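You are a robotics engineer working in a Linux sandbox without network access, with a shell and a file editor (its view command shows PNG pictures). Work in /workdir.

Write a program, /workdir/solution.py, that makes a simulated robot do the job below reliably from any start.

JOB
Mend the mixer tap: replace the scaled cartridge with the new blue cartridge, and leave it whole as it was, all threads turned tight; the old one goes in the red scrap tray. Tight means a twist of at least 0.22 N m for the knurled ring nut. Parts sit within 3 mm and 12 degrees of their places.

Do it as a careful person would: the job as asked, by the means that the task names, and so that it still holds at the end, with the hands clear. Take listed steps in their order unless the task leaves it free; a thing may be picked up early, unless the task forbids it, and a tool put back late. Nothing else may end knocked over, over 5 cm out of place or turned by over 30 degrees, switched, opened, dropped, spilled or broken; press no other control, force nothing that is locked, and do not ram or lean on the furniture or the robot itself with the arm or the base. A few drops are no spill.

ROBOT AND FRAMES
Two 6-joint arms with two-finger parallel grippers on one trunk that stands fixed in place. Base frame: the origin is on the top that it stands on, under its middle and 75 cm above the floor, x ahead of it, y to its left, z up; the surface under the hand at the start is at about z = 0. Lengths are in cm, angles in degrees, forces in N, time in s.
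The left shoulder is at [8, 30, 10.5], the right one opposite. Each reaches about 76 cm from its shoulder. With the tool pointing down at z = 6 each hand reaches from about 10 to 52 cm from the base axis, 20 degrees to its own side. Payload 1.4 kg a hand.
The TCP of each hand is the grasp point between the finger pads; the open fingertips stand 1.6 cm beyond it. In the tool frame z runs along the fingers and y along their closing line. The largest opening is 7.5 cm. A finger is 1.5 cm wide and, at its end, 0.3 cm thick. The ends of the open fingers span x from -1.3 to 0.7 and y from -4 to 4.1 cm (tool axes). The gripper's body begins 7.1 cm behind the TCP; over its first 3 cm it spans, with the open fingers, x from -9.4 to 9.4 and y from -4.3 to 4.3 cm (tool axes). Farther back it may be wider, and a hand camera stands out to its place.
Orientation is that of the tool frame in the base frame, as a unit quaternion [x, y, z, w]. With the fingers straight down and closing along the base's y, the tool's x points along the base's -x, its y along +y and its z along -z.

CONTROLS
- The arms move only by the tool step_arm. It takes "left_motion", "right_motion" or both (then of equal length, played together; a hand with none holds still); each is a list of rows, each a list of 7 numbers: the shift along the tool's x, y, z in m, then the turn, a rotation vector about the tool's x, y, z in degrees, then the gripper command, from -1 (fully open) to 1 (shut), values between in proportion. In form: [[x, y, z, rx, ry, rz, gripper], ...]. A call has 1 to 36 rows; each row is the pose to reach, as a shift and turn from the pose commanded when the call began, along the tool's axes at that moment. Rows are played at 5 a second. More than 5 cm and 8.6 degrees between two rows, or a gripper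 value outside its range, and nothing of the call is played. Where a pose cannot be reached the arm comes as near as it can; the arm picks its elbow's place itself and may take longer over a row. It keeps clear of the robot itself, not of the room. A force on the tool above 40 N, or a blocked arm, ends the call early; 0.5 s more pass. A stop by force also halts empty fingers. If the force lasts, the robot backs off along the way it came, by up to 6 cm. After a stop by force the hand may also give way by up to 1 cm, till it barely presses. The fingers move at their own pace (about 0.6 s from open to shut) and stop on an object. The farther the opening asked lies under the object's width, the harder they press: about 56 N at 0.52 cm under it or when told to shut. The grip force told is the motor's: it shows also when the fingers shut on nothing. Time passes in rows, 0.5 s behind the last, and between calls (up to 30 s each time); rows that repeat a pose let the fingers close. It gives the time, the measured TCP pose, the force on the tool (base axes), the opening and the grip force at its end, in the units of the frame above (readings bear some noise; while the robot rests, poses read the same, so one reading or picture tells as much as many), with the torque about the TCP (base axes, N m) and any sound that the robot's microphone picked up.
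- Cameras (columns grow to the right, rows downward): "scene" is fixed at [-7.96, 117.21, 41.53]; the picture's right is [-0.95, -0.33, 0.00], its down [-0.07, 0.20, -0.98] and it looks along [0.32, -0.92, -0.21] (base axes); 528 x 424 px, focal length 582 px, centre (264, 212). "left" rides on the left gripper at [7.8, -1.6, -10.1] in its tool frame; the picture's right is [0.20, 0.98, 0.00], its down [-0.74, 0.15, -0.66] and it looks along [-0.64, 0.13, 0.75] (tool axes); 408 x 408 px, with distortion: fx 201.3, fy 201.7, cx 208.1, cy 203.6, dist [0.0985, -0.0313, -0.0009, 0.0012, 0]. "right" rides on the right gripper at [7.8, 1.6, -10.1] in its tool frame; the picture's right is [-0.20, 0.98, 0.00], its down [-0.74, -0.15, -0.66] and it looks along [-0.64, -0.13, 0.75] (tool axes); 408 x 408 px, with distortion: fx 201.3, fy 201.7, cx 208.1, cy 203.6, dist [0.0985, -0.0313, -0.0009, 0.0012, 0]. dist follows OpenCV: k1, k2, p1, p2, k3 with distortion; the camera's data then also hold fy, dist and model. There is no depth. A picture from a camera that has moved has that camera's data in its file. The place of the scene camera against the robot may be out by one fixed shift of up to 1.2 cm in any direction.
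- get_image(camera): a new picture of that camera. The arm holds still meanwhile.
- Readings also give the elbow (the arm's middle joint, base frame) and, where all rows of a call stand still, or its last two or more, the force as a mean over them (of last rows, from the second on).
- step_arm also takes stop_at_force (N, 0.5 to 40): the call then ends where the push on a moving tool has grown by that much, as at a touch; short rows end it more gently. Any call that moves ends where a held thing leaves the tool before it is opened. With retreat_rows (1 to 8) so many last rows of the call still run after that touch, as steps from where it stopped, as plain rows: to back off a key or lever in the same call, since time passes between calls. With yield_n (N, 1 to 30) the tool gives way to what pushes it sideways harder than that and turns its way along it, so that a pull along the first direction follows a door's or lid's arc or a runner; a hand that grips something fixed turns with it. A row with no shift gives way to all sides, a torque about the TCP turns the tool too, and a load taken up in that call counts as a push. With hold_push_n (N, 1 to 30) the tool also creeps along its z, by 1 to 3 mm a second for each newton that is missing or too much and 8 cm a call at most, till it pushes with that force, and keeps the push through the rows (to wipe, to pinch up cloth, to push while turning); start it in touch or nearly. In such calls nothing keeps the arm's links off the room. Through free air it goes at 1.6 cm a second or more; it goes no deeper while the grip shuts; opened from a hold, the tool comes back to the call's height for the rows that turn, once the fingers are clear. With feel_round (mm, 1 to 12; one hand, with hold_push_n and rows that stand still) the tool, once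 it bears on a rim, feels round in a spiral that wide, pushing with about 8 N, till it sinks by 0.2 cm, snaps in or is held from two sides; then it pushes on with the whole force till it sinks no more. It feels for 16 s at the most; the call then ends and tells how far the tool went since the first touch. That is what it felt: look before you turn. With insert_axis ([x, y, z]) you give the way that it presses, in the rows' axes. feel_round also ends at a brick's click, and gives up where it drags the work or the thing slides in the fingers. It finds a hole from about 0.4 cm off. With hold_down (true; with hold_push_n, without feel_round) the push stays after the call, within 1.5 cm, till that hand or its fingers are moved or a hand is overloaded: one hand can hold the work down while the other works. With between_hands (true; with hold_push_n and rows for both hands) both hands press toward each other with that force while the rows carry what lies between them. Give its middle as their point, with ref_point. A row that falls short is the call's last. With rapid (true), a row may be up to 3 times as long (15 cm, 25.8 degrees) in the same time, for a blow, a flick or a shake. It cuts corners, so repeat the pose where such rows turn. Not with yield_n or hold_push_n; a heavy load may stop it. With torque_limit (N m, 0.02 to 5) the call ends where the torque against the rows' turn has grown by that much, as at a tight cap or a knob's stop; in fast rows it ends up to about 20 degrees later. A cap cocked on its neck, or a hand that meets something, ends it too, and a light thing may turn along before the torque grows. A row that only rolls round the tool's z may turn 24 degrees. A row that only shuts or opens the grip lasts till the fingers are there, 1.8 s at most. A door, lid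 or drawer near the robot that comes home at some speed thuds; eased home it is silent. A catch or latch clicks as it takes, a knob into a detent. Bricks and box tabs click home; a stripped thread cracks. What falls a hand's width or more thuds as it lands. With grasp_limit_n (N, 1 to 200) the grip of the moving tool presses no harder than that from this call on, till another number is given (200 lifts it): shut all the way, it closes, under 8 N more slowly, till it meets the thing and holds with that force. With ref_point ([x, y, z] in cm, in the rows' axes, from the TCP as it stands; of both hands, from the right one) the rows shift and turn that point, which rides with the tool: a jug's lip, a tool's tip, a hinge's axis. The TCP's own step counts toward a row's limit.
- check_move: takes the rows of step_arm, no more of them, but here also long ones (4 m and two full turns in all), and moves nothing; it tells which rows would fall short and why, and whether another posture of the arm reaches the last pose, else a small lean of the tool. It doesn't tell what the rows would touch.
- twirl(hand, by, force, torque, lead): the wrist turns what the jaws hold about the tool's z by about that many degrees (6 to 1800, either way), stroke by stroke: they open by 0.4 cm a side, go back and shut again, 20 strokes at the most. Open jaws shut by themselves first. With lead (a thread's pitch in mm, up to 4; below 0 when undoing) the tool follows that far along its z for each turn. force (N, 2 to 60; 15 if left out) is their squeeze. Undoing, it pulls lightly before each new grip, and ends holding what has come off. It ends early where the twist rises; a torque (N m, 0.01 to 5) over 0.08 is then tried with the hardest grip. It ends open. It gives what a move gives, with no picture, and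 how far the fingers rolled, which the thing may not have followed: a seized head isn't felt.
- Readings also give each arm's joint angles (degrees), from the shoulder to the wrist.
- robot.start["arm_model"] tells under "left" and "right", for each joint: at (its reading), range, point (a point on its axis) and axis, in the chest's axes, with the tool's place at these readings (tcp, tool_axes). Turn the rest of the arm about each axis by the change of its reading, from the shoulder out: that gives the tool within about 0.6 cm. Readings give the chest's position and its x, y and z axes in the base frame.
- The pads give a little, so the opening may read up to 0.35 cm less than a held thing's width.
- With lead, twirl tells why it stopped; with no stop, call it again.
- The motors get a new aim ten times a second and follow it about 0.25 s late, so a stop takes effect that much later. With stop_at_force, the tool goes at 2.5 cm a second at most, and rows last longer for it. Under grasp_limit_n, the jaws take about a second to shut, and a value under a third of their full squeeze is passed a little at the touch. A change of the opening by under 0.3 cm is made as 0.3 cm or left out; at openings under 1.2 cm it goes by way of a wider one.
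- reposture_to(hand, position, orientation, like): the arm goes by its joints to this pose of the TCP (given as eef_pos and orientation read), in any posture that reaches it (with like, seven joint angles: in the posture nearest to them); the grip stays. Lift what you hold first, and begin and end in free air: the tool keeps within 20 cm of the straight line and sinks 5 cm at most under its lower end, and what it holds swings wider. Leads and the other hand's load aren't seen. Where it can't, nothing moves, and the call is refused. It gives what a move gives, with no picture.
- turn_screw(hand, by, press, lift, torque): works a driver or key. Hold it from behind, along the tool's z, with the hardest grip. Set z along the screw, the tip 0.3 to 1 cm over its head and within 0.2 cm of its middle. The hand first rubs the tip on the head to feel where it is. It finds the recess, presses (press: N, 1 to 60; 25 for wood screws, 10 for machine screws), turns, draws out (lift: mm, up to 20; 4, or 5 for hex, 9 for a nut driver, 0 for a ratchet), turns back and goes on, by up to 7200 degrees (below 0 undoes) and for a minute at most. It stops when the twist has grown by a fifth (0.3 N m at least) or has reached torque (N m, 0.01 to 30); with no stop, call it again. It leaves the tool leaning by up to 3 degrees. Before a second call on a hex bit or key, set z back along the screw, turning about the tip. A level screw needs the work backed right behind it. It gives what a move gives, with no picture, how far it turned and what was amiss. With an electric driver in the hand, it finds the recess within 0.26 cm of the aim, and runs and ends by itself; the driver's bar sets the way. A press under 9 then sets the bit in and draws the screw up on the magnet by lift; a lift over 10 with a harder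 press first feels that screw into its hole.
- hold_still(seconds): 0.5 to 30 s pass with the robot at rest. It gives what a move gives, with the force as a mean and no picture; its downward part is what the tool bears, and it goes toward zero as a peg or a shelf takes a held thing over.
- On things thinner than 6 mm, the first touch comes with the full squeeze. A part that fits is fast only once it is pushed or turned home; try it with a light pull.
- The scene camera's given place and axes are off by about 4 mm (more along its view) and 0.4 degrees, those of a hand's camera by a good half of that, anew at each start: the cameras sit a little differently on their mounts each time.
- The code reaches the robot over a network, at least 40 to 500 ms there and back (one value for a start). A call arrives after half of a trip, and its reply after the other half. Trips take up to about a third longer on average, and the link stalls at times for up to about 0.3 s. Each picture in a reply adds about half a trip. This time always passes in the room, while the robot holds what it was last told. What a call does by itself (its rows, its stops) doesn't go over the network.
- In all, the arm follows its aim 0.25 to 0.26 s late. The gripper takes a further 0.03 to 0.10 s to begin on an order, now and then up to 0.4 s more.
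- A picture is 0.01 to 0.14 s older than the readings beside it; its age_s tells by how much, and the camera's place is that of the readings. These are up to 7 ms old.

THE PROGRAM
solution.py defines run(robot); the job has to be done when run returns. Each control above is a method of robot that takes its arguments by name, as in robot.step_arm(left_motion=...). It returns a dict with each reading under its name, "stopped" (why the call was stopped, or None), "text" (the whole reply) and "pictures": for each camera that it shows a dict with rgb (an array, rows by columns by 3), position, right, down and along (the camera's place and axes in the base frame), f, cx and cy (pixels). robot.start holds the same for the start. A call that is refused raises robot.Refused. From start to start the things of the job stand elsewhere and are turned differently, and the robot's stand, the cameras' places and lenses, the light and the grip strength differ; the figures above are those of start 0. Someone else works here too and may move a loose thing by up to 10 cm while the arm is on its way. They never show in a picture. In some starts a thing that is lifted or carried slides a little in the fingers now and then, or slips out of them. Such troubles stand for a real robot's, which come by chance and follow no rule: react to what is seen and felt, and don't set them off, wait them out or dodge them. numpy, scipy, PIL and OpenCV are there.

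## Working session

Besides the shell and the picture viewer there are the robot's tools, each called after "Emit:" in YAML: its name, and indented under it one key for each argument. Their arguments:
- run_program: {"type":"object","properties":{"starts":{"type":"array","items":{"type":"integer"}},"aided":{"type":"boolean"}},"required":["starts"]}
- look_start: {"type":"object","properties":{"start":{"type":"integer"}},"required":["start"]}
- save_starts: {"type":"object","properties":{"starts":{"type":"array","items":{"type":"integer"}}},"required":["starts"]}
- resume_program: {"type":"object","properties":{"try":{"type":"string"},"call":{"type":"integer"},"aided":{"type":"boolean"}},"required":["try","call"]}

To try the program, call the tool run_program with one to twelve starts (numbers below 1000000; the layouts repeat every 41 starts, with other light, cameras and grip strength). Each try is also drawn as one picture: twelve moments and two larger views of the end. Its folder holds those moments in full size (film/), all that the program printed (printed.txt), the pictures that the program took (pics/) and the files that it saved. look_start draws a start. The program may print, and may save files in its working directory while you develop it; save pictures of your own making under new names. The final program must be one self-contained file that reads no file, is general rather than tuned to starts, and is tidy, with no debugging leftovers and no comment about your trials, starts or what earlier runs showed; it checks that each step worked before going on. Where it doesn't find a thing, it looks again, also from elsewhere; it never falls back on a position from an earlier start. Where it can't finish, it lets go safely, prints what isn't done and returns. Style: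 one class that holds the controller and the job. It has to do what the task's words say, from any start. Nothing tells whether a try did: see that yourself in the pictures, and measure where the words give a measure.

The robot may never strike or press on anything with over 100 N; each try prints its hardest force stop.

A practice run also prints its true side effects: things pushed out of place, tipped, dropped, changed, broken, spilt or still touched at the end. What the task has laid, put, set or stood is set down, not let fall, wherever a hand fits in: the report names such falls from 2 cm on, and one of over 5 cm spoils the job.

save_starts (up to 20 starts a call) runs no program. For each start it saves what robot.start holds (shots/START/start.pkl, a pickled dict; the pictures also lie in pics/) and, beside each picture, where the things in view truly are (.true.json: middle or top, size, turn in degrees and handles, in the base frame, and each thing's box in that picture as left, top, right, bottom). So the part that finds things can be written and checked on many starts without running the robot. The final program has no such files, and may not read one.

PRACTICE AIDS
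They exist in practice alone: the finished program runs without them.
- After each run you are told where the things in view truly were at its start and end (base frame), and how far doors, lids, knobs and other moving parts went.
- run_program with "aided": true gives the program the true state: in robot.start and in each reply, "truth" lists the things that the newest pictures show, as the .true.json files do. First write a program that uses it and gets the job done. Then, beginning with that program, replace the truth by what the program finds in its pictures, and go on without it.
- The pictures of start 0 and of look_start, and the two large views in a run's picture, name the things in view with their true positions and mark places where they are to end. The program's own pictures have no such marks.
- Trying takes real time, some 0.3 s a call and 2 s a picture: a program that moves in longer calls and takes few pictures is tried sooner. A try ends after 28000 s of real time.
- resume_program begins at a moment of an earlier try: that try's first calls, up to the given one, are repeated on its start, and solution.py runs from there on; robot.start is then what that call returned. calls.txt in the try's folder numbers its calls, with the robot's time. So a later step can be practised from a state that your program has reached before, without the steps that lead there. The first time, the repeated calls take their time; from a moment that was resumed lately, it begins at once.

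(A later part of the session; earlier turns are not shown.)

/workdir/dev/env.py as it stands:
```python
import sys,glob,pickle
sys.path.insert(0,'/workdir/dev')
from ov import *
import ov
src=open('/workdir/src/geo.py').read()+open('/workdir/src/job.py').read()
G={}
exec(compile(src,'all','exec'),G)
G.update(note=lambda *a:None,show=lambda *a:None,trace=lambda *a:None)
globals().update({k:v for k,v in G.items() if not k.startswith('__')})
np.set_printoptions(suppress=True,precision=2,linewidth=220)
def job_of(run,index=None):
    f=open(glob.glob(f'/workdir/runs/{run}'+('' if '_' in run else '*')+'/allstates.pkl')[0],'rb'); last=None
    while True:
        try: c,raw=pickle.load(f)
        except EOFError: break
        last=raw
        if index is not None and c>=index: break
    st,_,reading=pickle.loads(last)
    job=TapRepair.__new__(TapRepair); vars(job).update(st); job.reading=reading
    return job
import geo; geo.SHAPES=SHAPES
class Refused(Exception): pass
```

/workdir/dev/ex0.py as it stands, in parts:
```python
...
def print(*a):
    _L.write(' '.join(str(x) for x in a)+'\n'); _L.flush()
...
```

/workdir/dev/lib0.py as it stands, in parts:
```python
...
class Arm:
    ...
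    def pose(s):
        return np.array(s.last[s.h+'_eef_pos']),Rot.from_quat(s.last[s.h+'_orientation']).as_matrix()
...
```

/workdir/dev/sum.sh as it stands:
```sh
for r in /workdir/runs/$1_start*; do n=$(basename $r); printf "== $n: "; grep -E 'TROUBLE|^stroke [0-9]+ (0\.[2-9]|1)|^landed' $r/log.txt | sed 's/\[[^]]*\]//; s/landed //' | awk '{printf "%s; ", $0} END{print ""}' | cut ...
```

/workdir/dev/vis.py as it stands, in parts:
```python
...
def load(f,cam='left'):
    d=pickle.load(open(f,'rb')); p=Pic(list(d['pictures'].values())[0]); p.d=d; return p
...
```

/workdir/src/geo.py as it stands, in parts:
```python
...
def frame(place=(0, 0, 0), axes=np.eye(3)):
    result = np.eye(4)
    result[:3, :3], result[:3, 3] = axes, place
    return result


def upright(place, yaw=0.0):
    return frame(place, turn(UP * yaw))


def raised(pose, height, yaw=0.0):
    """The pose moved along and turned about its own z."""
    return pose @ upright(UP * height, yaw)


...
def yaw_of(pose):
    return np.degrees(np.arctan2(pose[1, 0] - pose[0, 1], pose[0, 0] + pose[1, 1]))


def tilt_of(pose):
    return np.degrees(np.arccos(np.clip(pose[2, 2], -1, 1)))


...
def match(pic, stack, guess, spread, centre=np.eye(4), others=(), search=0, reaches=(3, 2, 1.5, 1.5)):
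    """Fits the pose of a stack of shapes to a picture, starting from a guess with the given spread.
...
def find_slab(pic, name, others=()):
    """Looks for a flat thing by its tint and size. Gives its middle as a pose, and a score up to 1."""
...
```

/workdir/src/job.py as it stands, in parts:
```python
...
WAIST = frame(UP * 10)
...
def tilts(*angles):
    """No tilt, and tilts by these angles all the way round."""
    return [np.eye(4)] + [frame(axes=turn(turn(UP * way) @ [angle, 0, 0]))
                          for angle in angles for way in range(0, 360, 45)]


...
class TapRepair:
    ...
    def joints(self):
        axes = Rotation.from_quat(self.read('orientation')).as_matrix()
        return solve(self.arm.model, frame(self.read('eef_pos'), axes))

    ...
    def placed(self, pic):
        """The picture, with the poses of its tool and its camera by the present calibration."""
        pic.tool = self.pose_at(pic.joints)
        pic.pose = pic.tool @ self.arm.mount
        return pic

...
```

```bash
cd /workdir; bash dev/sum.sh 037; sed -n '/===== 5/,$p' runs/037_start251/log.txt | grep -v '^    #' | grep -v truth | cut -c1-200 | head -70
```

```text
== 037_start246: new cartridge -0.21 ; nut 0.52 ; stroke 6 0.57; dome -0.21 ; collar 0.04 ; lever 0.04 ; 
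== 037_start248: new cartridge -0.17 ; nut 0.98 ; nut 0.81 ; stroke 6 0.54; dome -0.05 ; collar -0.22 ; lever 0.02 ; 
== 037_start249: new cartridge -0.12 ; nut 0.44 ; stroke 6 0.55; dome 1.50 ; dome -0.06 ; collar 0.08 ; lever 0.10 ; 
== 037_start250: new cartridge -0.28 ; nut 0.51 ; stroke 6 0.92; dome -0.06 ; collar -0.09 ; lever -0.09 ; 
== 037_start251: TROUBLE the views of the tap do not agree ; TROUBLE the views of the tap do not agree ; TROUBLE the views of the tap do not agree ; TROUBLE the views of the tap do not agree ; TROUBLE the views of the tap do not agree ; TROUBLE the views of the tap do not agree ; 
== 037_start252: new cartridge -0.24 ; nut 0.85 ; nut 0.86 ; nut 0.85 ; nut 0.45 ; stroke 6 0.59; dome 0.11 ; collar -0.09 ; lever -0.04 ; 
== 037_start253: new cartridge -0.18 ; nut 0.43 ; stroke 6 0.54; dome -0.07 ; collar -0.13 ; lever 0.09 ; 
== 037_start254: new cartridge -0.19 ; nut 0.33 ; stroke 6 0.51; dome -0.07 ; collar -0.12 ; lever 0.10 ; 
== 037_start256: new cartridge -0.22 ; nut 0.45 ; stroke 6 0.56; dome -0.08 ; collar 0.06 ; lever 0.09 ; 
== 037_start257: new cartridge -0.27 ; TROUBLE the new cartridge is not in its seat ; new cartridge -0.27 ; nut 0.20 ; stroke 6 0.58; dome 0.04 ; collar -0.10 ; TROUBLE the lever slipped out of the fingers ; TROUBLE the fingers missed the lever ; lever 0.06 ; 
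== 037_start258: TROUBLE the collar slipped out of the fingers ; new cartridge -0.19 ; nut 0.47 ; stroke 6 0.62; dome -0.03 ; collar -0.03 ; lever 0.03 ; 
== 037_start259: TROUBLE the lever slipped out of the fingers ; TROUBLE the fingers missed the old cartridge ; TROUBLE the fingers missed the old cartridge ; TROUBLE the fingers missed the old cartridge ; TROUBLE the fingers missed the old cartridge ; new cartridge -0.20 ; nut 0.89 ; nut 0.44 ; stroke 6 0.89; dome 0.04 ; collar -0.07 ; lever 1.31 ; lever -0.08 ; 
===== 5 choose_scrap_hand [] call 304 cpu 27.63
scrap costs {'right': np.float64(12.801506141058915), 'left': np.float64(21.294836005480228)}
slab plate [24.   6.5] -129.00 0.74
fits 0.59 93.66 [24.91  4.78  1.31] -128.31 2.27
      [fit055]
calib [  -0.03    1.32    1.02   -2.19   -2.16    0.67   23.89    6.34    0.24 -128.22] [0.59 0.88] 0.59
      [fit056]
calib [  -0.12    0.46    2.22   -1.88   -6.21  -11.53   22.07    6.89    0.06 -115.67] [2.8  8.61] 0.54
      [fit057]
calib [  -0.1     0.53    2.12   -2.56   -4.9    -8.07   22.97    7.33   -0.1  -119.03] [ 8.43 15.5 ] 0.83
      [fit058]
calib [  -0.05    1.13    0.2    -2.01   -3.04   -3.22   24.28    7.83   -0.41 -123.99] [ 7.77 21.81] 0.73
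      [fit059]
calib [  -0.05    0.52    0.36   -1.2    -2.01   -3.07   24.48    7.1    -0.18 -124.23] [ 6.19 20.1 ] 0.77
      [fit060]
calib [  -0.04    0.49    0.07   -0.71   -1.81   -2.52   24.47    6.97   -0.07 -124.88] [ 7.04 20.47] 0.69
      [fit061]
calib [  -0.03    0.19    0.01   -0.39   -1.47   -1.52   24.53    6.82    0.12 -125.92] [ 7.21 22.53] 0.81
TROUBLE the views of the tap do not agree ['choose_scrap_hand', 'use_hand', 'calibrate']
scrap costs {'right': np.float64(12.51146174553036), 'left': np.float64(21.294836005480228)}
slab plate [24.   6.5] -129.00 0.69
fits 0.61 86.72 [24.74  4.86  1.32] -128.22 2.16
      [fit062]
calib [  -0.02    1.33    1.01   -2.09   -2.04    0.67   23.77    6.33    0.24 -128.17] [0.58 0.88] 0.61
      [fit063]
calib [  -0.08    0.12    2.22   -2.11   -4.34   -6.49   22.71    6.5     0.23 -121.14] [ 2.94 12.08] 0.57
      [fit064]
calib [   0.      0.4     1.38   -2.24   -0.77    3.26   24.41    6.26   -0.07 -130.99] [ 7.08 26.76] 0.81
      [fit065]
calib [  -0.04    0.31    1.48   -2.39   -1.99   -2.42   24.52    7.19   -0.24 -125.14] [ 4.82 16.07] 0.61
      [fit066]
calib [  -0.04    0.36    1.35   -2.13   -1.9    -2.96   24.57    7.14   -0.4  -124.47] [ 3.78 18.14] 0.76
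      [fit067]
calib [  -0.05    0.28    1.08   -1.57   -2.02   -3.89   24.48    6.98   -0.3  -123.58] [ 5.02 18.69] 0.68
      [fit068]
calib [  -0.03    0.09    0.72   -1.06   -1.64   -2.49   24.56    6.82   -0.06 -125.01] [ 4.56 20.62] 0.81
TROUBLE the views of the tap do not agree ['choose_scrap_hand', 'use_hand', 'calibrate']
scrap costs {'right': np.float64(12.442925131331325), 'left': np.float64(21.294836005480228)}
slab plate [24.    7.25] -129.00 0.70
fits 0.50 64.84 [23.45  5.14  1.4 ] 144.08 5.99
      [fit069]
slab plate [24.   6.5] -129.00 0.72
fits 0.60 95.03 [24.7   5.03  1.27] -127.98 2.44
      [fit070]
calib [  -0.03    1.26    0.84   -2.03   -2.39    0.5    23.65    6.46    0.19 -127.91] [0.55 0.84] 0.60
      [fit071]
calib [  -0.11    1.22    0.67   -1.52   -5.28  -11.03   22.67    7.04    0.22 -116.34] [2.03 8.14] 0.53
      [fit072]
calib [  -0.1     0.6     1.16   -1.26   -5.06  -10.62   22.71    6.93    0.29 -116.47] [ 5.71 12.98] 0.54
      [fit073]
calib [  -0.04    1.64    0.7    -2.81   -2.56   -1.99   24.16    7.63   -0.13 -125.22] [ 7.11 20.76] 0.76
      [fit074]
calib [  -0.04    1.09   -0.1    -1.37   -2.51   -0.96   24.05    7.24   -0.14 -126.09] [ 8.52 20.29] 0.62
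      [fit075]
calib [  -0.04    1.46   -0.63   -1.15   -2.48   -1.4    24.35    7.58   -0.24 -125.66] [ 7.96 20.57] 0.70
      [fit076]
calib [  -0.03    0.67   -0.47   -0.41   -1.7    -2.22   24.58    6.98    0.03 -125.05] [ 7.97 21.64] 0.82
TROUBLE the views of the tap do not agree ['choose_scrap_hand', 'use_hand', 'calibrate']
scrap costs {'right': np.float64(12.470444298750852), 'left': np.float64(21.294836005480228)}
slab plate [24.   6.5] -129.00 0.70
fits 0.60 89.47 [24.85  4.79  1.36] -128.41 2.01
      [fit077]
calib [  -0.02    1.38    1.04   -2.21   -1.9     0.61   24.01    6.28    0.25 -128.36] [0.6  0.92] 0.60
      [fit078]
calib [  -0.15    1.54    1.6    -2.24   -7.42  -15.39   21.92    7.55   -0.08 -111.74] [2.06 4.54] 0.51
      [fit079]
calib [  -0.14    0.63    2.81   -2.89   -6.89  -13.93   22.08    7.43   -0.12 -112.96] [ 5.78 21.91] 0.83
      [fit080]
calib [  -0.02    0.95    1.9    -3.11   -1.1     1.13   24.44    7.     -0.04 -128.68] [ 7.43 19.76] 0.72
      [fit081]
```

```bash
cd /workdir && python3 dev/ov.py 037_start251 3 1.5 0 55 56 57 58 59 60
```

```text
(no output)
```

View /tmp/a.png

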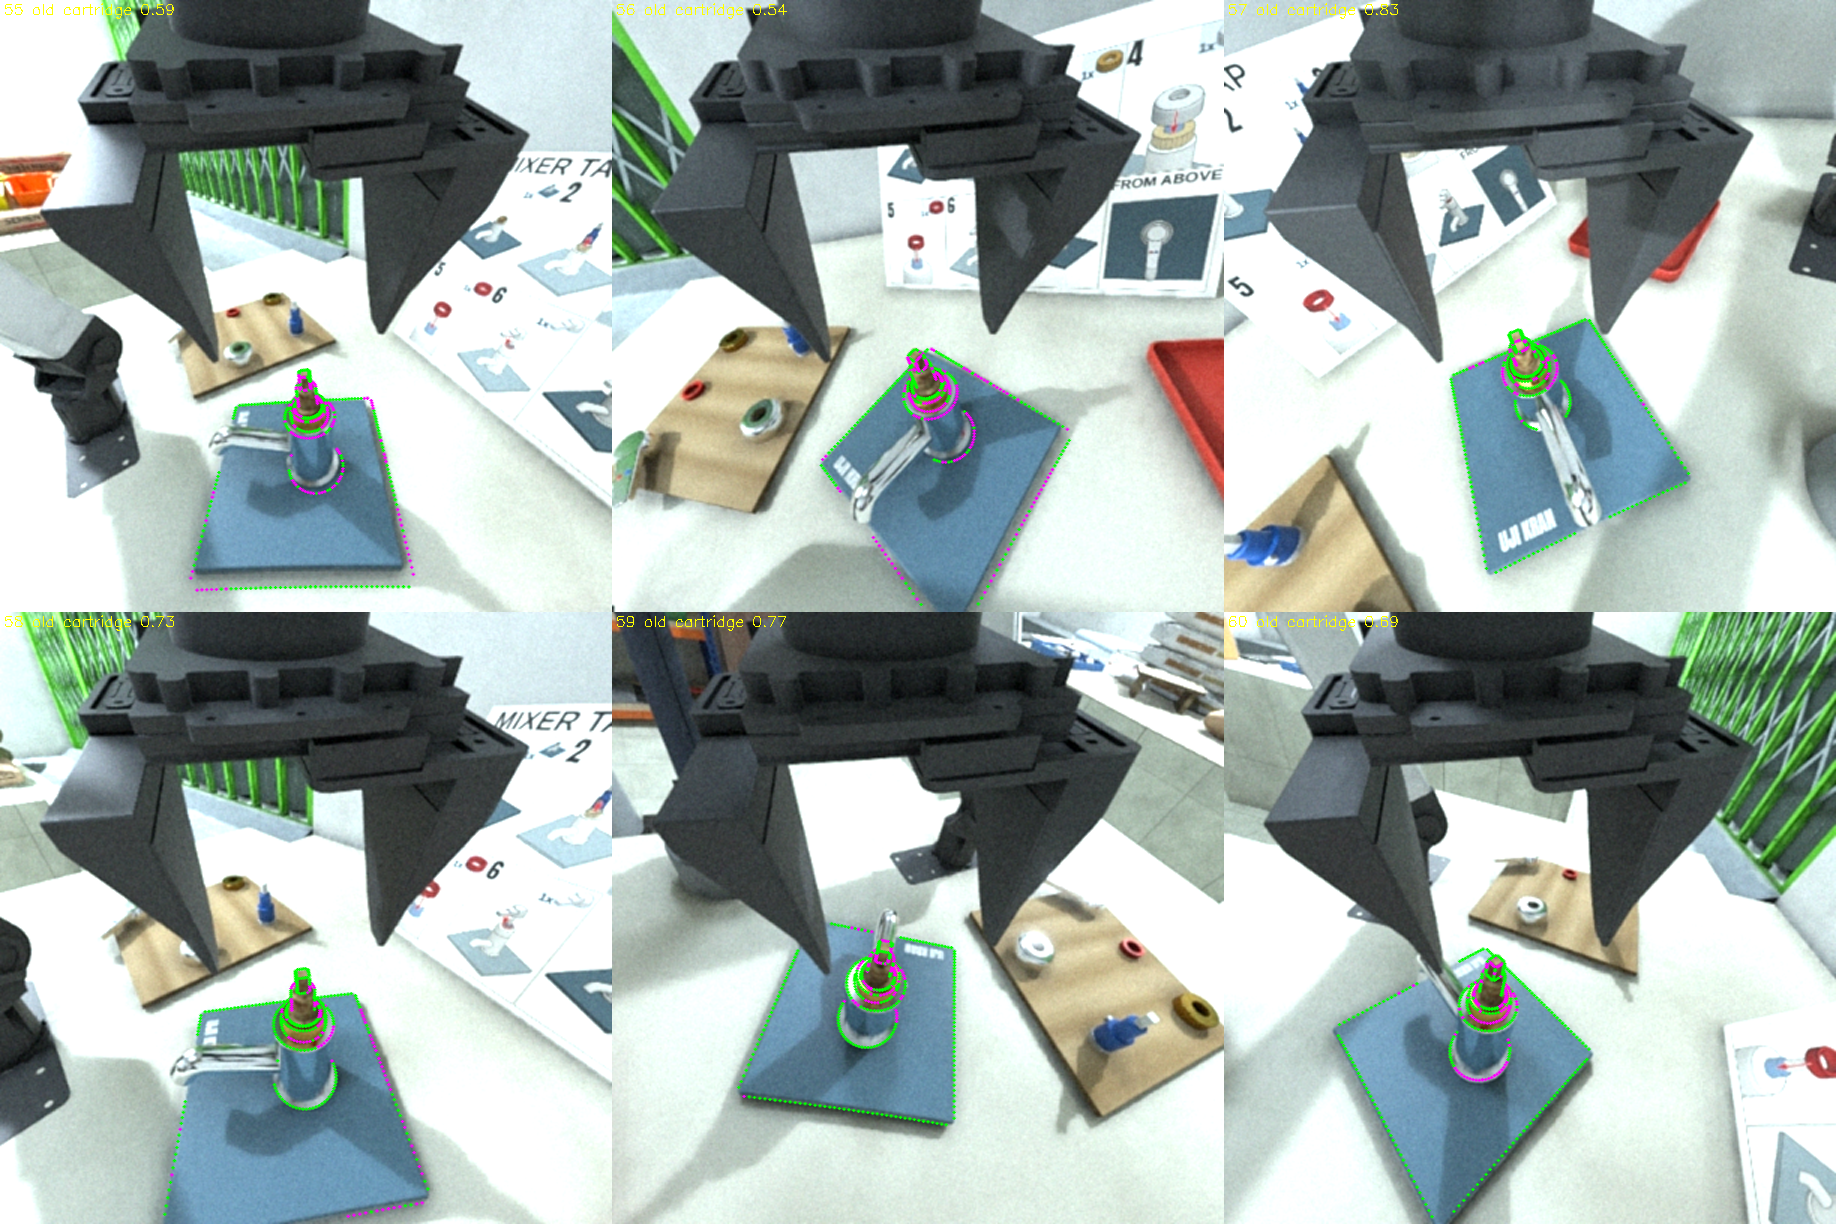

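```bash
cd /workdir && cat > /tmp/t2.py <<'E'
import sys,time; sys.path.insert(0,'/workdir/dev')
from env import *
run='037_start251'
pic,d=load(run,55); job=job_of(run,d['call']); job.arm=job.arms['right']; job.arm.offset=np.zeros(6); job.placed(pic)
rough,score=find_slab(pic,'plate'); doubt=(2,2,2,4,4,6)
ways=[raised(rough,0,yaw)@t for yaw in (0,90) for t in tilts(5)]
fits=[match(pic,{'plate':0.},g,doubt,np.eye(4),[],reaches=(14,9,6,3,2,1.5)) for g in ways]
for f in fits[:9]: print('%.2f %.1f'%(f.support,f.score),f.pose[:3,3],'%.1f %.1f'%(yaw_of(f.pose),tilt_of(f.pose)))
fit=max(fits,key=lambda f:f.score)
ways=[raised(fit.pose,0,yaw)@t@frame([0,1.5,0]) for yaw in (0,90,180,270) for t in tilts(3)]
fits=[match(pic,job.fitted,g,doubt,WAIST,[],reaches=(5,3,1.5)) for g in ways]
print()
for f in sorted(fits,key=lambda f:-f.score)[:6]: print('%.2f %.1f'%(f.support,f.score),f.pose[:3,3],'%.1f %.1f'%(yaw_of(f.pose),tilt_of(f.pose)))
job.arm.offset=np.array([-0.03,0.19,0.01,-0.39,-1.47,-1.52]); tap=upright([24.53,6.82,0.12],-125.92)
for n in range(55,62):
    pic,d=load(run,n); job.placed(pic); t=time.time()
    a=match(pic,job.fitted,tap,(1,1,1,2,2,4),WAIST,search=22,reaches=(7,5,3,2,1.5,1.5)); b=match(pic,job.fitted,tap,(1,1,1,2,2,4),WAIST,search=22)
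    print(n,'old %.2f %.0f | %.2f %.0f | %.2f %.0f'%(d['fit']['support'],d['fit']['score'],a.support,a.score,b.support,b.score),time.time()-t)
E
OMP_NUM_THREADS=1 python3 /tmp/t2.py; grep -n -E "TROUBLE|=====" runs/037_start259/log.txt runs/037_start257/log.txt | cut -c1-220
```

```text
0.75 42.9 [23.75  5.65  1.3 ] -128.0 1.3
0.76 42.8 [23.75  5.65  1.31] -128.1 1.4
0.76 42.7 [23.75  5.66  1.3 ] -128.0 1.3
0.75 42.7 [23.75  5.66  1.3 ] -128.0 1.3
0.76 42.4 [23.75  5.65  1.3 ] -128.0 1.2
0.74 42.8 [23.75  5.65  1.3 ] -128.0 1.2
0.60 31.5 [24.3   6.3   1.05] -130.6 5.7
0.69 33.6 [24.48  6.45  0.9 ] -128.4 5.5
0.72 33.7 [24.51  6.48  0.83] -128.7 5.5

0.58 93.3 [24.91  4.79  1.31] -128.3 2.3
0.59 92.1 [24.91  4.77  1.32] -128.3 2.2
0.58 90.7 [24.9   4.73  1.39] -128.2 2.0
0.60 83.4 [24.82  4.66  1.58] -128.4 2.1
0.60 79.4 [24.82  4.64  1.61] -128.4 2.0
0.56 72.2 [24.78  4.63  1.67] -128.6 2.2
55 old 0.59 94 | 0.82 149 | 0.82 150 0.11020994186401367
56 old 0.54 67 | 0.80 132 | 0.80 132 0.11913275718688965
57 old 0.83 139 | 0.83 139 | 0.83 140 0.11297321319580078
58 old 0.73 120 | 0.77 127 | 0.75 120 0.1110379695892334
59 old 0.77 134 | 0.77 135 | 0.77 134 0.11536002159118652
60 old 0.69 116 | 0.69 117 | 0.74 125 0.11048531532287598
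61 old 0.81 125 | 0.81 125 | 0.81 125 0.10927820205688477
runs/037_start259/log.txt:3:===== 0 look_round [] call 0 cpu 0.50
runs/037_start259/log.txt:71:===== 1 remove ['lever'] call 28 cpu 12.72
runs/037_start259/log.txt:105:TROUBLE the lever slipped out of the fingers ['remove', 'put_by', 'free_spot', 'view', 'travel', 'play', 'lose_hold']
runs/037_start259/log.txt:637:===== 2 remove ['collar'] call 205 cpu 106.25
runs/037_start259/log.txt:699:===== 3 remove ['dome'] call 237 cpu 107.27
runs/037_start259/log.txt:761:===== 4 remove ['nut'] call 269 cpu 108.38
runs/037_start259/log.txt:1092:===== 5 choose_scrap_hand [] call 445 cpu 111.50
runs/037_start259/log.txt:1120:===== 6 scrap [] call 462 cpu 117.15
runs/037_start259/log.txt:1145:TROUBLE the fingers missed the old cartridge ['scrap', 'grasp', 'take_hold']
runs/037_start259/log.txt:1173:TROUBLE the fingers missed the old cartridge ['scrap', 'grasp', 'take_hold']
runs/037_start259/log.txt:1201:TROUBLE the fingers missed the old cartridge ['scrap', 'grasp', 'take_hold']
runs/037_start259/log.txt:1229:TROUBLE the fingers missed the old cartridge ['scrap', 'grasp', 'take_hold']
runs/037_start259/log.txt:1302:===== 7 refit ['new cartridge'] call 573 cpu 136.13
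runs/037_start259/log.txt:1422:===== 8 refit ['nut'] call 628 cpu 137.91
runs/037_start259/log.txt:1822:===== 9 refit ['dome'] call 813 cpu 142.21
runs/037_start259/log.txt:1933:===== 10 refit ['collar'] call 860 cpu 143.98
runs/037_start259/log.txt:2052:===== 11 refit ['lever'] call 910 cpu 146.06
runs/037_start259/log.txt:2205:===== 12 rest [] call 972 cpu 150.65
runs/037_start257/log.txt:3:===== 0 look_round [] call 0 cpu 0.49
runs/037_start257/log.txt:131:===== 1 remove ['lever'] call 28 cpu 21.46
runs/037_start257/log.txt:193:===== 2 remove ['collar'] call 61 cpu 23.18
runs/037_start257/log.txt:256:===== 3 remove ['dome'] call 95 cpu 24.04
runs/037_start257/log.txt:319:===== 4 remove ['nut'] call 128 cpu 24.83
runs/037_start257/log.txt:663:===== 5 choose_scrap_hand [] call 310 cpu 27.83
runs/037_start257/log.txt:665:===== 6 scrap [] call 310 cpu 30.81
runs/037_start257/log.txt:730:===== 7 refit ['new cartridge'] call 344 cpu 36.41
runs/037_start257/log.txt:892:TROUBLE the new cartridge is not in its seat ['refit']
runs/037_start257/log.txt:1230:===== 8 refit ['nut'] call 547 cpu 54.09
runs/037_start257/log.txt:1563:===== 9 refit ['dome'] call 709 cpu 57.80
runs/037_start257/log.txt:1657:===== 10 refit ['collar'] call 750 cpu 59.26
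runs/037_start257/log.txt:1759:===== 11 refit ['lever'] call 796 cpu 61.07
runs/037_start257/log.txt:1796:TROUBLE the lever slipped out of the fingers ['refit', 'put_on', 'travel', 'play', 'lose_hold']
runs/037_start257/log.txt:2718:TROUBLE the fingers missed the lever ['refit', 'put_by', 'carry_clear', 'take_hold']
runs/037_start257/log.txt:3496:===== 12 rest [] call 1228 cpu 610.99
```

```bash
cd /workdir && sed -n 1092,1146p runs/037_start259/log.txt | cut -c1-230; sed -n 1240,1262p runs/037_start259/log.txt | cut -c1-230
```

```text
===== 5 choose_scrap_hand [] call 445 cpu 111.50
scrap costs {'right': np.float64(18.652588154053433), 'left': np.float64(21.411719319271484)}
    #446 t955.6 n22 l [22.32 37.62 24.  ] err [ 0.26 -0.   -0.03] [0.3 0.  0.4] F [3.2, -0.9, 2.4] T [0.05, -0.01, 0.08] w 7.47 0.10  
    #447 t958.6 n10 l [20.76 36.89 48.54] err [ 0.05 -0.3   0.3 ] [ 0.3 -0.5 -0.6] F [-0.1, 1.3, -3.9] T [0.08, -0.01, -0.03] w 7.47 0.10  
    #448 t961.6 n10 r [ 24.01 -29.99  24.  ] err [-0.18 -0.1  -0.22] [-0.9  0.3 -0.3] F [1.8, 0.6, 3.2] T [0.01, 0.02, -0.09] w 7.50 0.10  
    #449 t966.1 n16 r [22.33 -2.46 25.  ] err [-0.28 -0.07 -0.41] [-0.4  0.3 -0.1] F [-2.6, -3.5, -3.8] T [0.09, -0.02, -0.04] w 7.50 0.10  
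slab plate [27.   10.25] -144.00 0.73
fits 0.83 167.45 [28.79 11.31  0.36] -56.80 2.55
      [fit086]
calib [  0.03   0.08   0.07   0.7    2.24  -0.84  29.92   9.88  -0.   -56.71] [0.17 0.56] 0.83
    #451 t971.8 n14 r [25.97  9.25 21.  ] err [-0.48 -0.34 -0.65] [-1.   0.2  1. ] F [-4.5, -6.4, -4.5] T [-0.02, -0.06, 0.06] w 7.50 0.00  
      [fit087]
calib [  0.01   0.23  -0.33   1.17   1.7   -2.72  29.38   9.92   0.04 -54.88] [0.83 1.44] 0.86
    #453 t976.3 n14 r [27.09 11.86 19.  ] err [-0.68 -0.06 -0.63] [-0.2  0.6  1.3] F [-6.1, -7.4, -5.2] T [0.04, -0.04, 0.08] w 7.50 0.00  
      [fit088]
calib [  0.01   0.56  -1.34   1.99   1.68  -2.62  29.3    9.8    0.28 -55.02] [1.54 1.81] 0.87
    #455 t982.4 n20 r [27.78  7.21 19.  ] err [-0.77 -0.27 -0.68] [-0.5  1.   0.1] F [-3.5, -7.9, -3.8] T [0.01, 0.09, -0.02] w 7.50 0.00  
      [fit089]
calib [  0.01   0.48  -1.25   1.95   1.6   -2.81  29.25   9.82   0.29 -54.79] [1.41 6.22] 0.82
    #457 t988.2 n20 r [32.06  8.78 19.  ] err [-0.66 -0.01 -0.73] [ 0.1  0.9 -0.3] F [0.3, -1.5, 1.0] T [0.06, 0.03, -0.01] w 7.50 0.00  
      [fit090]
calib [  0.     0.78  -1.57   2.04   1.33  -3.36  29.11  10.     0.27 -54.13] [2.23 4.65] 0.81
    #459 t992.9 n14 r [30.48  6.24 20.  ] err [-0.68  0.1  -0.97] [-0.8  0.9  1.3] F [-0.1, -1.3, -2.4] T [0.03, 0.05, 0.12] w 7.50 0.10  
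      [fit091]
calib [  0.01   0.74  -1.59   2.14   1.42  -3.13  29.13   9.87   0.35 -54.4 ] [2.77 5.13] 0.75
    #461 t997.6 n14 r [29.63 10.73 18.  ] err [-0.55 -0.06 -0.69] [-0.7 -0.1  1. ] F [-4.2, -7.8, -5.0] T [0.01, -0.05, 0.03] w 7.50 0.10  
      [fit092]
calib [  0.     0.77  -1.63   2.13   1.39  -3.41  29.13   9.91   0.34 -54.15] [2.63 4.44] 0.74
===== 6 scrap [] call 462 cpu 117.15
    #463 t1003.8 n18 r [ 30.26 -20.13  25.  ] err [-0.08 -0.1  -0.48] [-0.8  0.1  0.9] F [2.6, 0.7, 2.7] T [-0.04, -0.07, 0.01] w 7.50 0.10  
slab tray [ 36.  -17.5] -123.00 0.81
fits 0.94 66.33 [ 35.84 -17.87  -0.06] -119.70 1.29
      [fit093]
GRASP old cartridge [  0.2   -0.35   5.16  18.82 -10.87 118.84]
    #465 t1010.4 n18 r [28.97  9.54 17.11] err [-0.64 -0.42 -0.55] [-0.9  0.6 -0.2] F [-0.7, 0.3, 1.3] T [-0.08, 0.03, -0.07] w 3.80 0.00  
track plate [-0.1   0.03 -0.09 -0.15  0.08 -0.05] support 0.78
      [fit094]
    #467 t1013.1 n5 r [28.94  9.65 14.91] err [-0.74 -0.42 -1.07] [-1.4  0.8  0. ] F [4.8, 8.4, 3.8] T [-0.08, -0.01, -0.06] w 3.80 0.00  
    #468 t1014.4 n2 r [28.94  9.65 14.61] err [-0.66 -0.39 -1.02] [-1.3  0.7  0. ] F [5.2, 8.5, 4.3] T [-0.07, -0.01, -0.07] w 3.80 0.00  
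  sink 1.80 0.78 [-0.66 -0.39]
    #469 t1015.7 n2 r [28.94  9.65 14.31] err [-0.55 -0.45 -0.75] [-1.3  0.7 -0.1] F [-1.3, 0.3, -2.4] T [-0.09, -0.01, -0.07] w 3.80 0.00  
  sink 1.50 0.75 [-0.55 -0.45]
    #470 t1017.1 n2 r [28.94  9.65 14.01] err [-0.47 -0.6  -1.1 ] [-1.8  1.2 -0.2] F [1.0, 4.7, 1.6] T [-0.08, 0.01, -0.06] w 3.80 0.00  
  sink 1.20 0.10 [-0.47 -0.6 ]
track plate [-0.01  0.1   0.08 -0.1   0.03 -0.17] support 0.78
      [fit095]
    #472 t1019.5 n3 r [28.98  9.71 12.28] err [-0.51 -0.58 -1.27] [-2.4  1.6  0.1] F [2.6, 6.4, 2.2] T [-0.03, 0.04, -0.06] w 3.80 0.10  
    #473 t1020.9 n2 r [28.98  9.71 12.28] err [-0.35 -0.46 -0.9 ] [-1.6  1.1  0.1] F [3.9, 8.2, 2.6] T [-0.02, 0.11, -0.08] w 3.80 0.20  
    #474 t1022.3 n2 r [28.98  9.71 12.28] err [-0.23 -0.47 -0.91] [-1.6  1.   0.3] F [-0.1, 1.1, -1.8] T [0.01, 0.03, -0.06] w 3.80 0.10  
    #475 t1023.6 n2 r [28.98  9.71 12.28] err [-0.17 -0.37 -0.6 ] [-1.1  0.8  0.1] F [3.9, 9.0, 3.0] T [-0.04, 0.01, -0.02] w 3.80 0.10  
    #476 t1024.9 n2 r [28.98  9.71 12.28] err [-0.14 -0.3  -0.47] [-0.7  0.5  0.2] F [-1.6, -0.8, -2.1] T [-0.01, 0.06, 0.04] w 3.80 0.10  
    #477 t1027.5 n7 r [28.98  9.71 12.28] err [-0.15 -0.32 -0.43] [-0.7  0.3  0.2] F [-1.5, -2.6, -0.4] T [-0.04, -0.01, 0.02] w 3.13 52.60  
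    #478 t1029.5 n4 r [28.98  9.71 12.28] err [-0.14 -0.34 -0.42] [-0.7  0.3  0.2] F [3.0, 5.6, 1.5] T [-0.01, 0.06, -0.03] w 3.63 0.00  
TROUBLE the fingers missed the old cartridge ['scrap', 'grasp', 'take_hold']
    #479 t1033.1 n13 r [28.98  9.71 18.  ] err [-0.07 -0.14 -0.2 ] [ 0.4 -0.2  0.2] F [-4.6, -8.1, -5.1] T [0.07, 0.02, -0.02] w 3.63 0.00  
    #539 t1159.5 n2 r [28.77  9.66 14.68] err [-0.63 -0.44 -1.05] [-1.3  0.9 -0.1] F [5.8, 7.6, 2.9] T [-0.09, 0.01, -0.09] w 3.80 0.00  
  sink 1.80 0.75 [-0.63 -0.44]
    #540 t1160.8 n2 r [28.77  9.66 14.38] err [-0.49 -0.4  -0.76] [-1.2  0.8 -0.2] F [-0.4, 0.4, -2.0] T [-0.05, 0.03, -0.04] w 3.80 0.00  
  sink 1.50 0.74 [-0.49 -0.4 ]
    #541 t1162.1 n2 r [28.77  9.66 14.08] err [-0.4  -0.53 -0.87] [-1.6  0.9  0.3] F [3.6, 4.5, 2.4] T [-0.07, -0.02, -0.06] w 3.80 0.10  
  sink 1.20 0.33 [-0.4  -0.53]
    #542 t1163.5 n2 r [28.77  9.66 14.02] err [-0.34 -0.48 -0.8 ] [-1.5  0.8  0.3] F [-1.1, -0.2, 1.6] T [-0.03, -0.04, -0.03] w 3.80 0.10  
  sink 1.14 0.34 [-0.34 -0.48]
    #543 t1164.8 n2 r [28.77  9.66 13.96] err [-0.35 -0.58 -1.06] [-1.9  1.   0.3] F [0.4, 0.9, 1.1] T [-0.05, 0.01, -0.05] w 3.80 0.10  
  sink 1.08 0.02 [-0.35 -0.58]
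track plate [ 0.11  0.23  0.03 -0.05  0.02 -0.45] support 0.76
      [fit107]
    #545 t1167.1 n3 r [28.99  9.69 12.23] err [-0.43 -0.58 -1.29] [-2.5  1.5  0.4] F [3.0, 7.2, 1.3] T [-0.05, 0.04, 0.06] w 3.80 0.00  
    #546 t1168.5 n2 r [28.99  9.69 12.23] err [-0.32 -0.38 -0.96] [-1.8  1.   0.4] F [0.6, 0.8, -2.9] T [0.0, 0.03, 0.05] w 3.80 0.10  
    #547 t1169.8 n2 r [28.99  9.69 12.23] err [-0.24 -0.31 -0.61] [-1.2  0.7  0.1] F [1.1, 2.9, -1.8] T [-0.05, 0.06, 0.04] w 3.80 0.00  
    #548 t1171.1 n2 r [28.99  9.69 12.23] err [-0.15 -0.23 -0.34] [-0.4  0.3  0. ] F [2.5, 4.9, 0.1] T [-0.04, -0.02, 0.05] w 3.80 0.10  
    #549 t1172.5 n2 r [28.99  9.69 12.23] err [-0.07 -0.16 -0.29] [-0.3  0.1  0.1] F [-2.6, -5.0, -3.0] T [0.04, -0.03, 0.02] w 3.80 0.10  
    #550 t1175.0 n7 r [28.99  9.69 12.23] err [-0.1  -0.18 -0.2 ] [-0.3  0.1  0.1] F [3.9, 6.8, 6.8] T [-0.01, -0.02, 0.06] w 1.57 53.40  
    #551 t1179.2 n16 r [28.99  9.69 15.33] err [-0.07 -0.26 -0.94] [-0.6  0.5  0. ] F [-6.7, -9.2, -16.5] T [0.14, -0.03, 0.05] w 1.57 53.30  
    #552 t1180.9 n4 r [28.99  9.69 16.53] err [-0.01 -0.16 -0.27] [ 0.3 -0.1  0.1] F [-5.0, -8.9, -5.3] T [0.03, -0.05, 0.03] w 1.57 53.20  
      truth scale.cart [29.0, 10.4, 14.4] y-54 t1
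held old cartridge [ 0.02 -0.02  0.12  0.31 -0.16 -0.91] support 0.85
      [fit108]
```

```bash
cd /workdir && sed -n 838,900p runs/037_start257/log.txt | cut -c1-230; sed -n 900,1230p runs/037_start257/log.txt | grep -E "seat gap|GRASP|landed|examined" | cut -c1-200
```

```text
seat gap new cartridge [-0.02 -0.02  0.4   1.76  0.3  -0.78] 0.61
      [fit075]
    #396 t585.5 n7 l [35.15 19.42 21.49] err [-0.09  0.23 -0.16] [ 0.5  0.2 -0.2] F [-1.8, -0.4, -3.1] T [0.05, -0.06, -0.01] w 0.00 40.80  
track plate [-0.14  0.12  0.02  0.04 -0.58  0.24] support 0.71
      [fit076]
    #398 t587.3 n5 l [35.21 19.53 19.36] err [-0.04  0.01  0.07] [-0.2 -0.5 -0.5] F [0.6, -0.3, 1.9] T [0.0, -0.02, -0.03] w 0.00 40.10  
    #399 t588.3 n2 l [35.21 19.53 19.06] err [0.04 0.02 0.01] [-0.2 -0.7 -0.5] F [-5.9, 1.4, -4.7] T [-0.03, -0.06, -0.04] w 0.00 40.80  
  sink 1.80 1.81 [0.04 0.02]
    #400 t589.3 n2 l [35.21 19.53 18.76] err [ 0.06 -0.05  0.07] [-0.2 -0.1 -0. ] F [-0.9, -0.3, 1.9] T [-0.02, -0.03, -0.09] w 0.00 41.60  
  sink 1.50 1.57 [ 0.06 -0.05]
    #401 t590.3 n2 l [35.21 19.53 18.46] err [-0.03 -0.02 -0.04] [-0.1  0.4  0.1] F [-2.7, 1.0, -1.4] T [-0.05, 0.0, -0.05] w 0.00 40.80  
  sink 1.20 1.16 [-0.03 -0.02]
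    #402 t591.3 n2 l [35.21 19.53 18.16] err [-0.08 -0.03  0.02] [-0.1 -0.2  0.1] F [-3.6, 2.1, -1.6] T [-0.08, -0.05, -0.06] w 0.00 40.70  
  sink 0.90 0.92 [-0.08 -0.03]
    #403 t592.3 n2 l [35.21 19.53 17.86] err [-0.17  0.04  0.05] [0.  0.4 0. ] F [-2.2, -0.2, 0.7] T [-0.04, 0.01, -0.06] w 0.00 41.30  
  sink 0.60 0.65 [-0.17  0.04]
    #404 t593.3 n2 l [35.21 19.53 17.56] err [ 0.01 -0.   -0.02] [-0.   0.1  0.1] F [-4.9, 1.5, -2.9] T [-0.08, 0.02, -0.02] w 0.00 41.20  
  sink 0.30 0.28 [ 0.01 -0.  ]
    #405 t594.3 n2 l [35.21 19.53 17.26] err [ 0.17 -0.12  0.  ] [-0.1 -0.3 -0.1] F [-6.0, 2.2, -4.3] T [-0.08, -0.03, -0.03] w 0.00 40.80  
  sink -0.00 0.00 [ 0.17 -0.12]
track plate [-0.08 -0.09 -0.22  0.01 -0.23 -0.31] support 0.69
      [fit077]
    #407 t595.5 n2 l [35.16 19.44 16.32] err [-0.21 -0.   -0.11] [ 0.2  0.8 -0.2] F [4.1, -0.6, 2.7] T [-0.08, 0.09, -0.03] w 0.00 41.00  
    #408 t596.5 n2 l [35.16 19.44 16.32] err [-0.09 -0.   -0.08] [ 0.   0.4 -0. ] F [-1.6, 0.2, -2.6] T [-0.09, 0.06, 0.01] w 0.00 40.80  
    #409 t597.5 n2 l [35.16 19.44 16.32] err [ 0.03 -0.   -0.07] [-0.1  0.3 -0. ] F [4.6, -0.1, 0.0] T [-0.06, 0.04, -0.04] w 0.00 41.00  
    #410 t598.5 n2 l [35.16 19.43 16.02] err [ 0.03 -0.03 -0.04] [-0.   0.2 -0. ] F [5.9, -1.4, 2.2] T [0.0, 0.07, -0.07] w 0.00 40.70  
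  sink 0.70 0.66 [ 0.03 -0.03]
    #411 t599.5 n2 l [35.16 19.43 15.72] err [-0.08  0.03  0.1 ] [-0.   0.2 -0. ] F [5.8, -1.5, 3.6] T [-0.03, 0.06, -0.04] w 0.00 41.30  
  sink 0.40 0.50 [-0.08  0.03]
    #412 t600.5 n2 l [35.16 19.43 15.42] err [-0.08 -0.01  0.29] [-0.  -0.3 -0. ] F [4.3, -1.4, 10.5] T [0.06, 0.06, -0.09] w 0.00 41.70  
  sink 0.10 0.39 [-0.08 -0.01]
    #413 t601.5 n2 l [35.16 19.43 15.12] err [-0.07  0.03  0.55] [-0.2 -0.6  0.1] F [4.4, -0.8, 14.0] T [0.08, 0.04, -0.05] w 0.00 40.40  
  sink -0.20 0.35 [-0.07  0.03]
    #414 t602.5 n2 l [35.16 19.43 14.97] err [-0.09  0.01  0.65] [-0.5 -0.7  0.2] F [3.6, 0.2, 18.5] T [0.1, 0.09, -0.05] w 0.00 40.60  
  sink -0.35 0.30 [-0.09  0.01]
    #415 t603.5 n2 l [35.16 19.43 14.82] err [-0.08  0.02  0.79] [-0.6 -0.8  0.2] F [-1.4, 1.0, 15.7] T [0.1, 0.04, -0.06] w 0.00 40.70  
  sink -0.50 0.29 [-0.08  0.02]
    #416 t604.5 n2 l [35.16 19.43 14.67] err [-0.09 -0.02  0.89] [-0.9 -0.7  0.2] F [2.6, 0.5, 21.8] T [0.18, 0.06, -0.07] w 0.00 40.90  
  sink -0.65 0.24 [-0.09 -0.02]
    #417 t605.5 n2 l [35.16 19.43 14.52] err [-0.09 -0.04  1.02] [-0.9 -0.7  0.2] F [1.0, 0.7, 22.4] T [0.15, 0.05, 0.0] w 0.00 41.10  
  sink -0.80 0.22 [-0.09 -0.04]
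    #418 t606.5 n2 l [35.16 19.43 14.37] err [-0.17 -0.02  1.01] [-1.  -0.7  0.2] F [1.4, 2.6, 25.6] T [0.08, 0.11, -0.02] w 0.00 40.80  
  sink -0.95 0.06 [-0.17 -0.02]
    #419 t607.5 n2 l [35.16 19.43 14.22] err [-0.16 -0.02  1.13] [-0.9 -0.9  0.2] F [3.0, 1.9, 26.8] T [0.14, 0.04, -0.09] w 0.00 41.10  
  sink -1.10 0.03 [-0.16 -0.02]
    #420 t608.5 n2 l [35.16 19.43 14.07] err [-0.15 -0.04  1.09] [-1.1 -0.9  0.2] F [2.2, 2.8, 28.4] T [0.12, 0.04, -0.03] w 0.00 40.80  
  sink -1.25 -0.16 [-0.15 -0.04]
    #421 t610.5 n7 l [35.16 19.43 17.5 ] err [ 0.22  0.02 -0.17] [ 0.1 -0.6  0.2] F [0.0, 0.6, -2.3] T [-0.05, -0.02, -0.11] w 0.00 40.70  
    #422 t612.0 n4 l [35.16 19.43 17.5 ] err [ 0.27  0.08 -0.08] [ 0.  -0.5  0.3] F [-1.5, 0.8, -3.7] T [-0.03, -0.05, -0.05] w 2.99 0.00  
      truth blue.cart [35.4, 19.2, 10.1] y-63 t0
track plate [ 0.02  0.04  0.01 -0.19 -0.22  0.23] support 0.73
      [fit078]
seat gap new cartridge [-0.04 -0.04  0.35  1.31  0.95 -1.1 ] 0.70
      [fit079]
TROUBLE the new cartridge is not in its seat ['refit']
    #424 t613.3 n2 l [35.16 19.43 18.  ] err [ 0.32 -0.02 -0.16] [ 0.2 -0.4  0.2] F [0.9, 1.0, -3.2] T [-0.06, -0.06, -0.04] w 2.99 0.00  
GRASP new cartridge [-0.   -0.1   5.15  0.    0.   90.  ]
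    #425 t615.1 n6 l [35.24 19.4  17.23] err [-0.09  0.14 -0.02] [ 0.2 -0.   0.1] F [-0.9, -0.4, 2.4] T [0.1, 0.05, -0.01] w 3.80 0.10  
track plate [ 0.04 -0.02 -0.03 -0.11 -0.26 -0.06] support 0.65
      [fit080]
    #427 t616.5 n3 l [35.22 19.3  15.42] err [-0.11  0.11 -0.03] [ 0.1 -0.  -0.1] F [2.3, 0.5, 1.8] T [0.05, 0.02, -0.03] w 3.80 0.10  
    #428 t617.5 n2 l [35.22 19.3  15.12] err [-0.04  0.11 -0.02] [ 0.1 -0.1  0. ] F [2.0, -0.6, 2.1] T [0.03, 0.01, -0.01] w 3.80 0.00  
  sink 1.80 1.78 [-0.04  0.11]
examined new cartridge [32.27 36.21  5.03] tilt 1.63 yaw 17.05 score 128.06
GRASP new cartridge [-0.   -0.1   5.15  0.    0.   90.  ]
landed new cartridge -0.27 [0. 0.]
seat gap new cartridge [-0.01 -0.03  0.36  1.78  0.4  -1.75] 0.71
seat gap new cartridge [-0.   -0.04  0.17  0.77  0.3  -2.31] 0.72
```

```bash
cd /workdir && python3 dev/ov.py 037_start257 2 2.2 0 78 79 && cp /tmp/a.png /tmp/b.png && python3 dev/ov.py 037_start257 3 5 62 78 79 79r; cat > /tmp/t3.py <<'E'
import sys; sys.path.insert(0,'/workdir/dev')
from env import *
for c in (470,472,474,477):
    j=job_of('037_start259',c); print(j.arm.bias, j.joints()-(j.arm.command-j.arm.bias))
E
python3 /tmp/t3.py; grep -h "^seat gap" runs/03[0-7]_*/log.txt | grep -v "gap nut" | sed 's/new cartridge/cart/; s/[][]/ /g' | awk '{a[$3]=a[$3]" "$6} END{for(k in a){n=split(a[k],v," "); printf "%s:",k; for(i=1;i<=n;i++) printf " %s",v[i]; print ""}}' | while read k r; do echo $k $(echo $r | tr ' ' '\n' | sort -g | tr '\n' ' '); done
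```

```text
[-0.61  1.67 -2.    1.91 -0.12 -0.77] [ 0.02 -0.1   2.87 -0.11 -0.02  0.08]
[-0.7   1.08 -2.    1.34  0.   -0.81] [ 0.04  0.25  1.25  0.24 -0.05  0.02]
[-0.66  0.66 -2.    1.06  0.27 -0.53] [-0.03  0.11  1.26  0.07 -0.07 -0.1 ]
[-0.59  0.53 -2.    0.89  0.39 -0.43] [-0.02 -0.3   1.38 -0.29 -0.   -0.23]
lever: -0.2 -0.19 -0.14 -0.12 -0.11 -0.1 -0.09 -0.08 -0.06 -0.06 -0.05 -0.05 -0.04 -0.04 -0.04 -0.04 -0.04 -0.03 -0.03 -0.03 -0.03 -0.03 -0.03 -0.02 -0.02 -0.02 -0.02 -0.02 -0.01 -0.01 -0.01 -0.01 -0.01 -0.01 -0.01 0. 0. 0. 0.01 0.01 0.01 0.01 0.01 0.01 0.02 0.03 0.03 0.03 0.03 0.04 0.04 0.04 0.06 0.06 0.06 0.07 0.07 0.09 0.17
dome: -0.09 -0.08 -0.04 -0.04 -0.03 -0.02 -0.01 -0. -0. -0. 0. 0. 0.01 0.01 0.01 0.01 0.02 0.02 0.02 0.03 0.03 0.03 0.03 0.04 0.04 0.04 0.04 0.05 0.05 0.05 0.05 0.05 0.06 0.06 0.06 0.06 0.06 0.07 0.07 0.07 0.08 0.08 0.08 0.08 0.08 0.08 0.08 0.08 0.09 0.09 0.09 0.1 0.1 0.11 0.11 0.12 0.12 0.13 0.13 0.16
cart: -0.16 -0.09 -0.07 -0.07 -0.05 -0.05 -0.02 -0.02 -0.01 -0. 0.01 0.01 0.01 0.01 0.01 0.02 0.02 0.03 0.03 0.03 0.03 0.03 0.04 0.04 0.04 0.04 0.04 0.05 0.06 0.06 0.06 0.07 0.07 0.07 0.08 0.08 0.08 0.08 0.09 0.09 0.09 0.09 0.09 0.1 0.1 0.1 0.11 0.12 0.13 0.13 0.14 0.14 0.15 0.15 0.17 0.18 0.19 0.19 0.2 0.21 0.35 0.36 0.4
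collar: -0.41 -0.07 -0.04 -0.04 -0.04 -0.03 -0.03 -0.03 -0.03 -0.02 -0.02 -0.01 -0.01 -0.01 -0.01 -0.01 -0.01 -0. -0. 0. 0. 0.01 0.01 0.01 0.01 0.01 0.02 0.02 0.02 0.02 0.03 0.03 0.03 0.03 0.03 0.03 0.03 0.03 0.03 0.04 0.04 0.04 0.04 0.04 0.04 0.05 0.05 0.05 0.06 0.07 0.07 0.07 0.07 0.07 0.08 0.09 0.1 0.1 0.14 0.21 0.5
```

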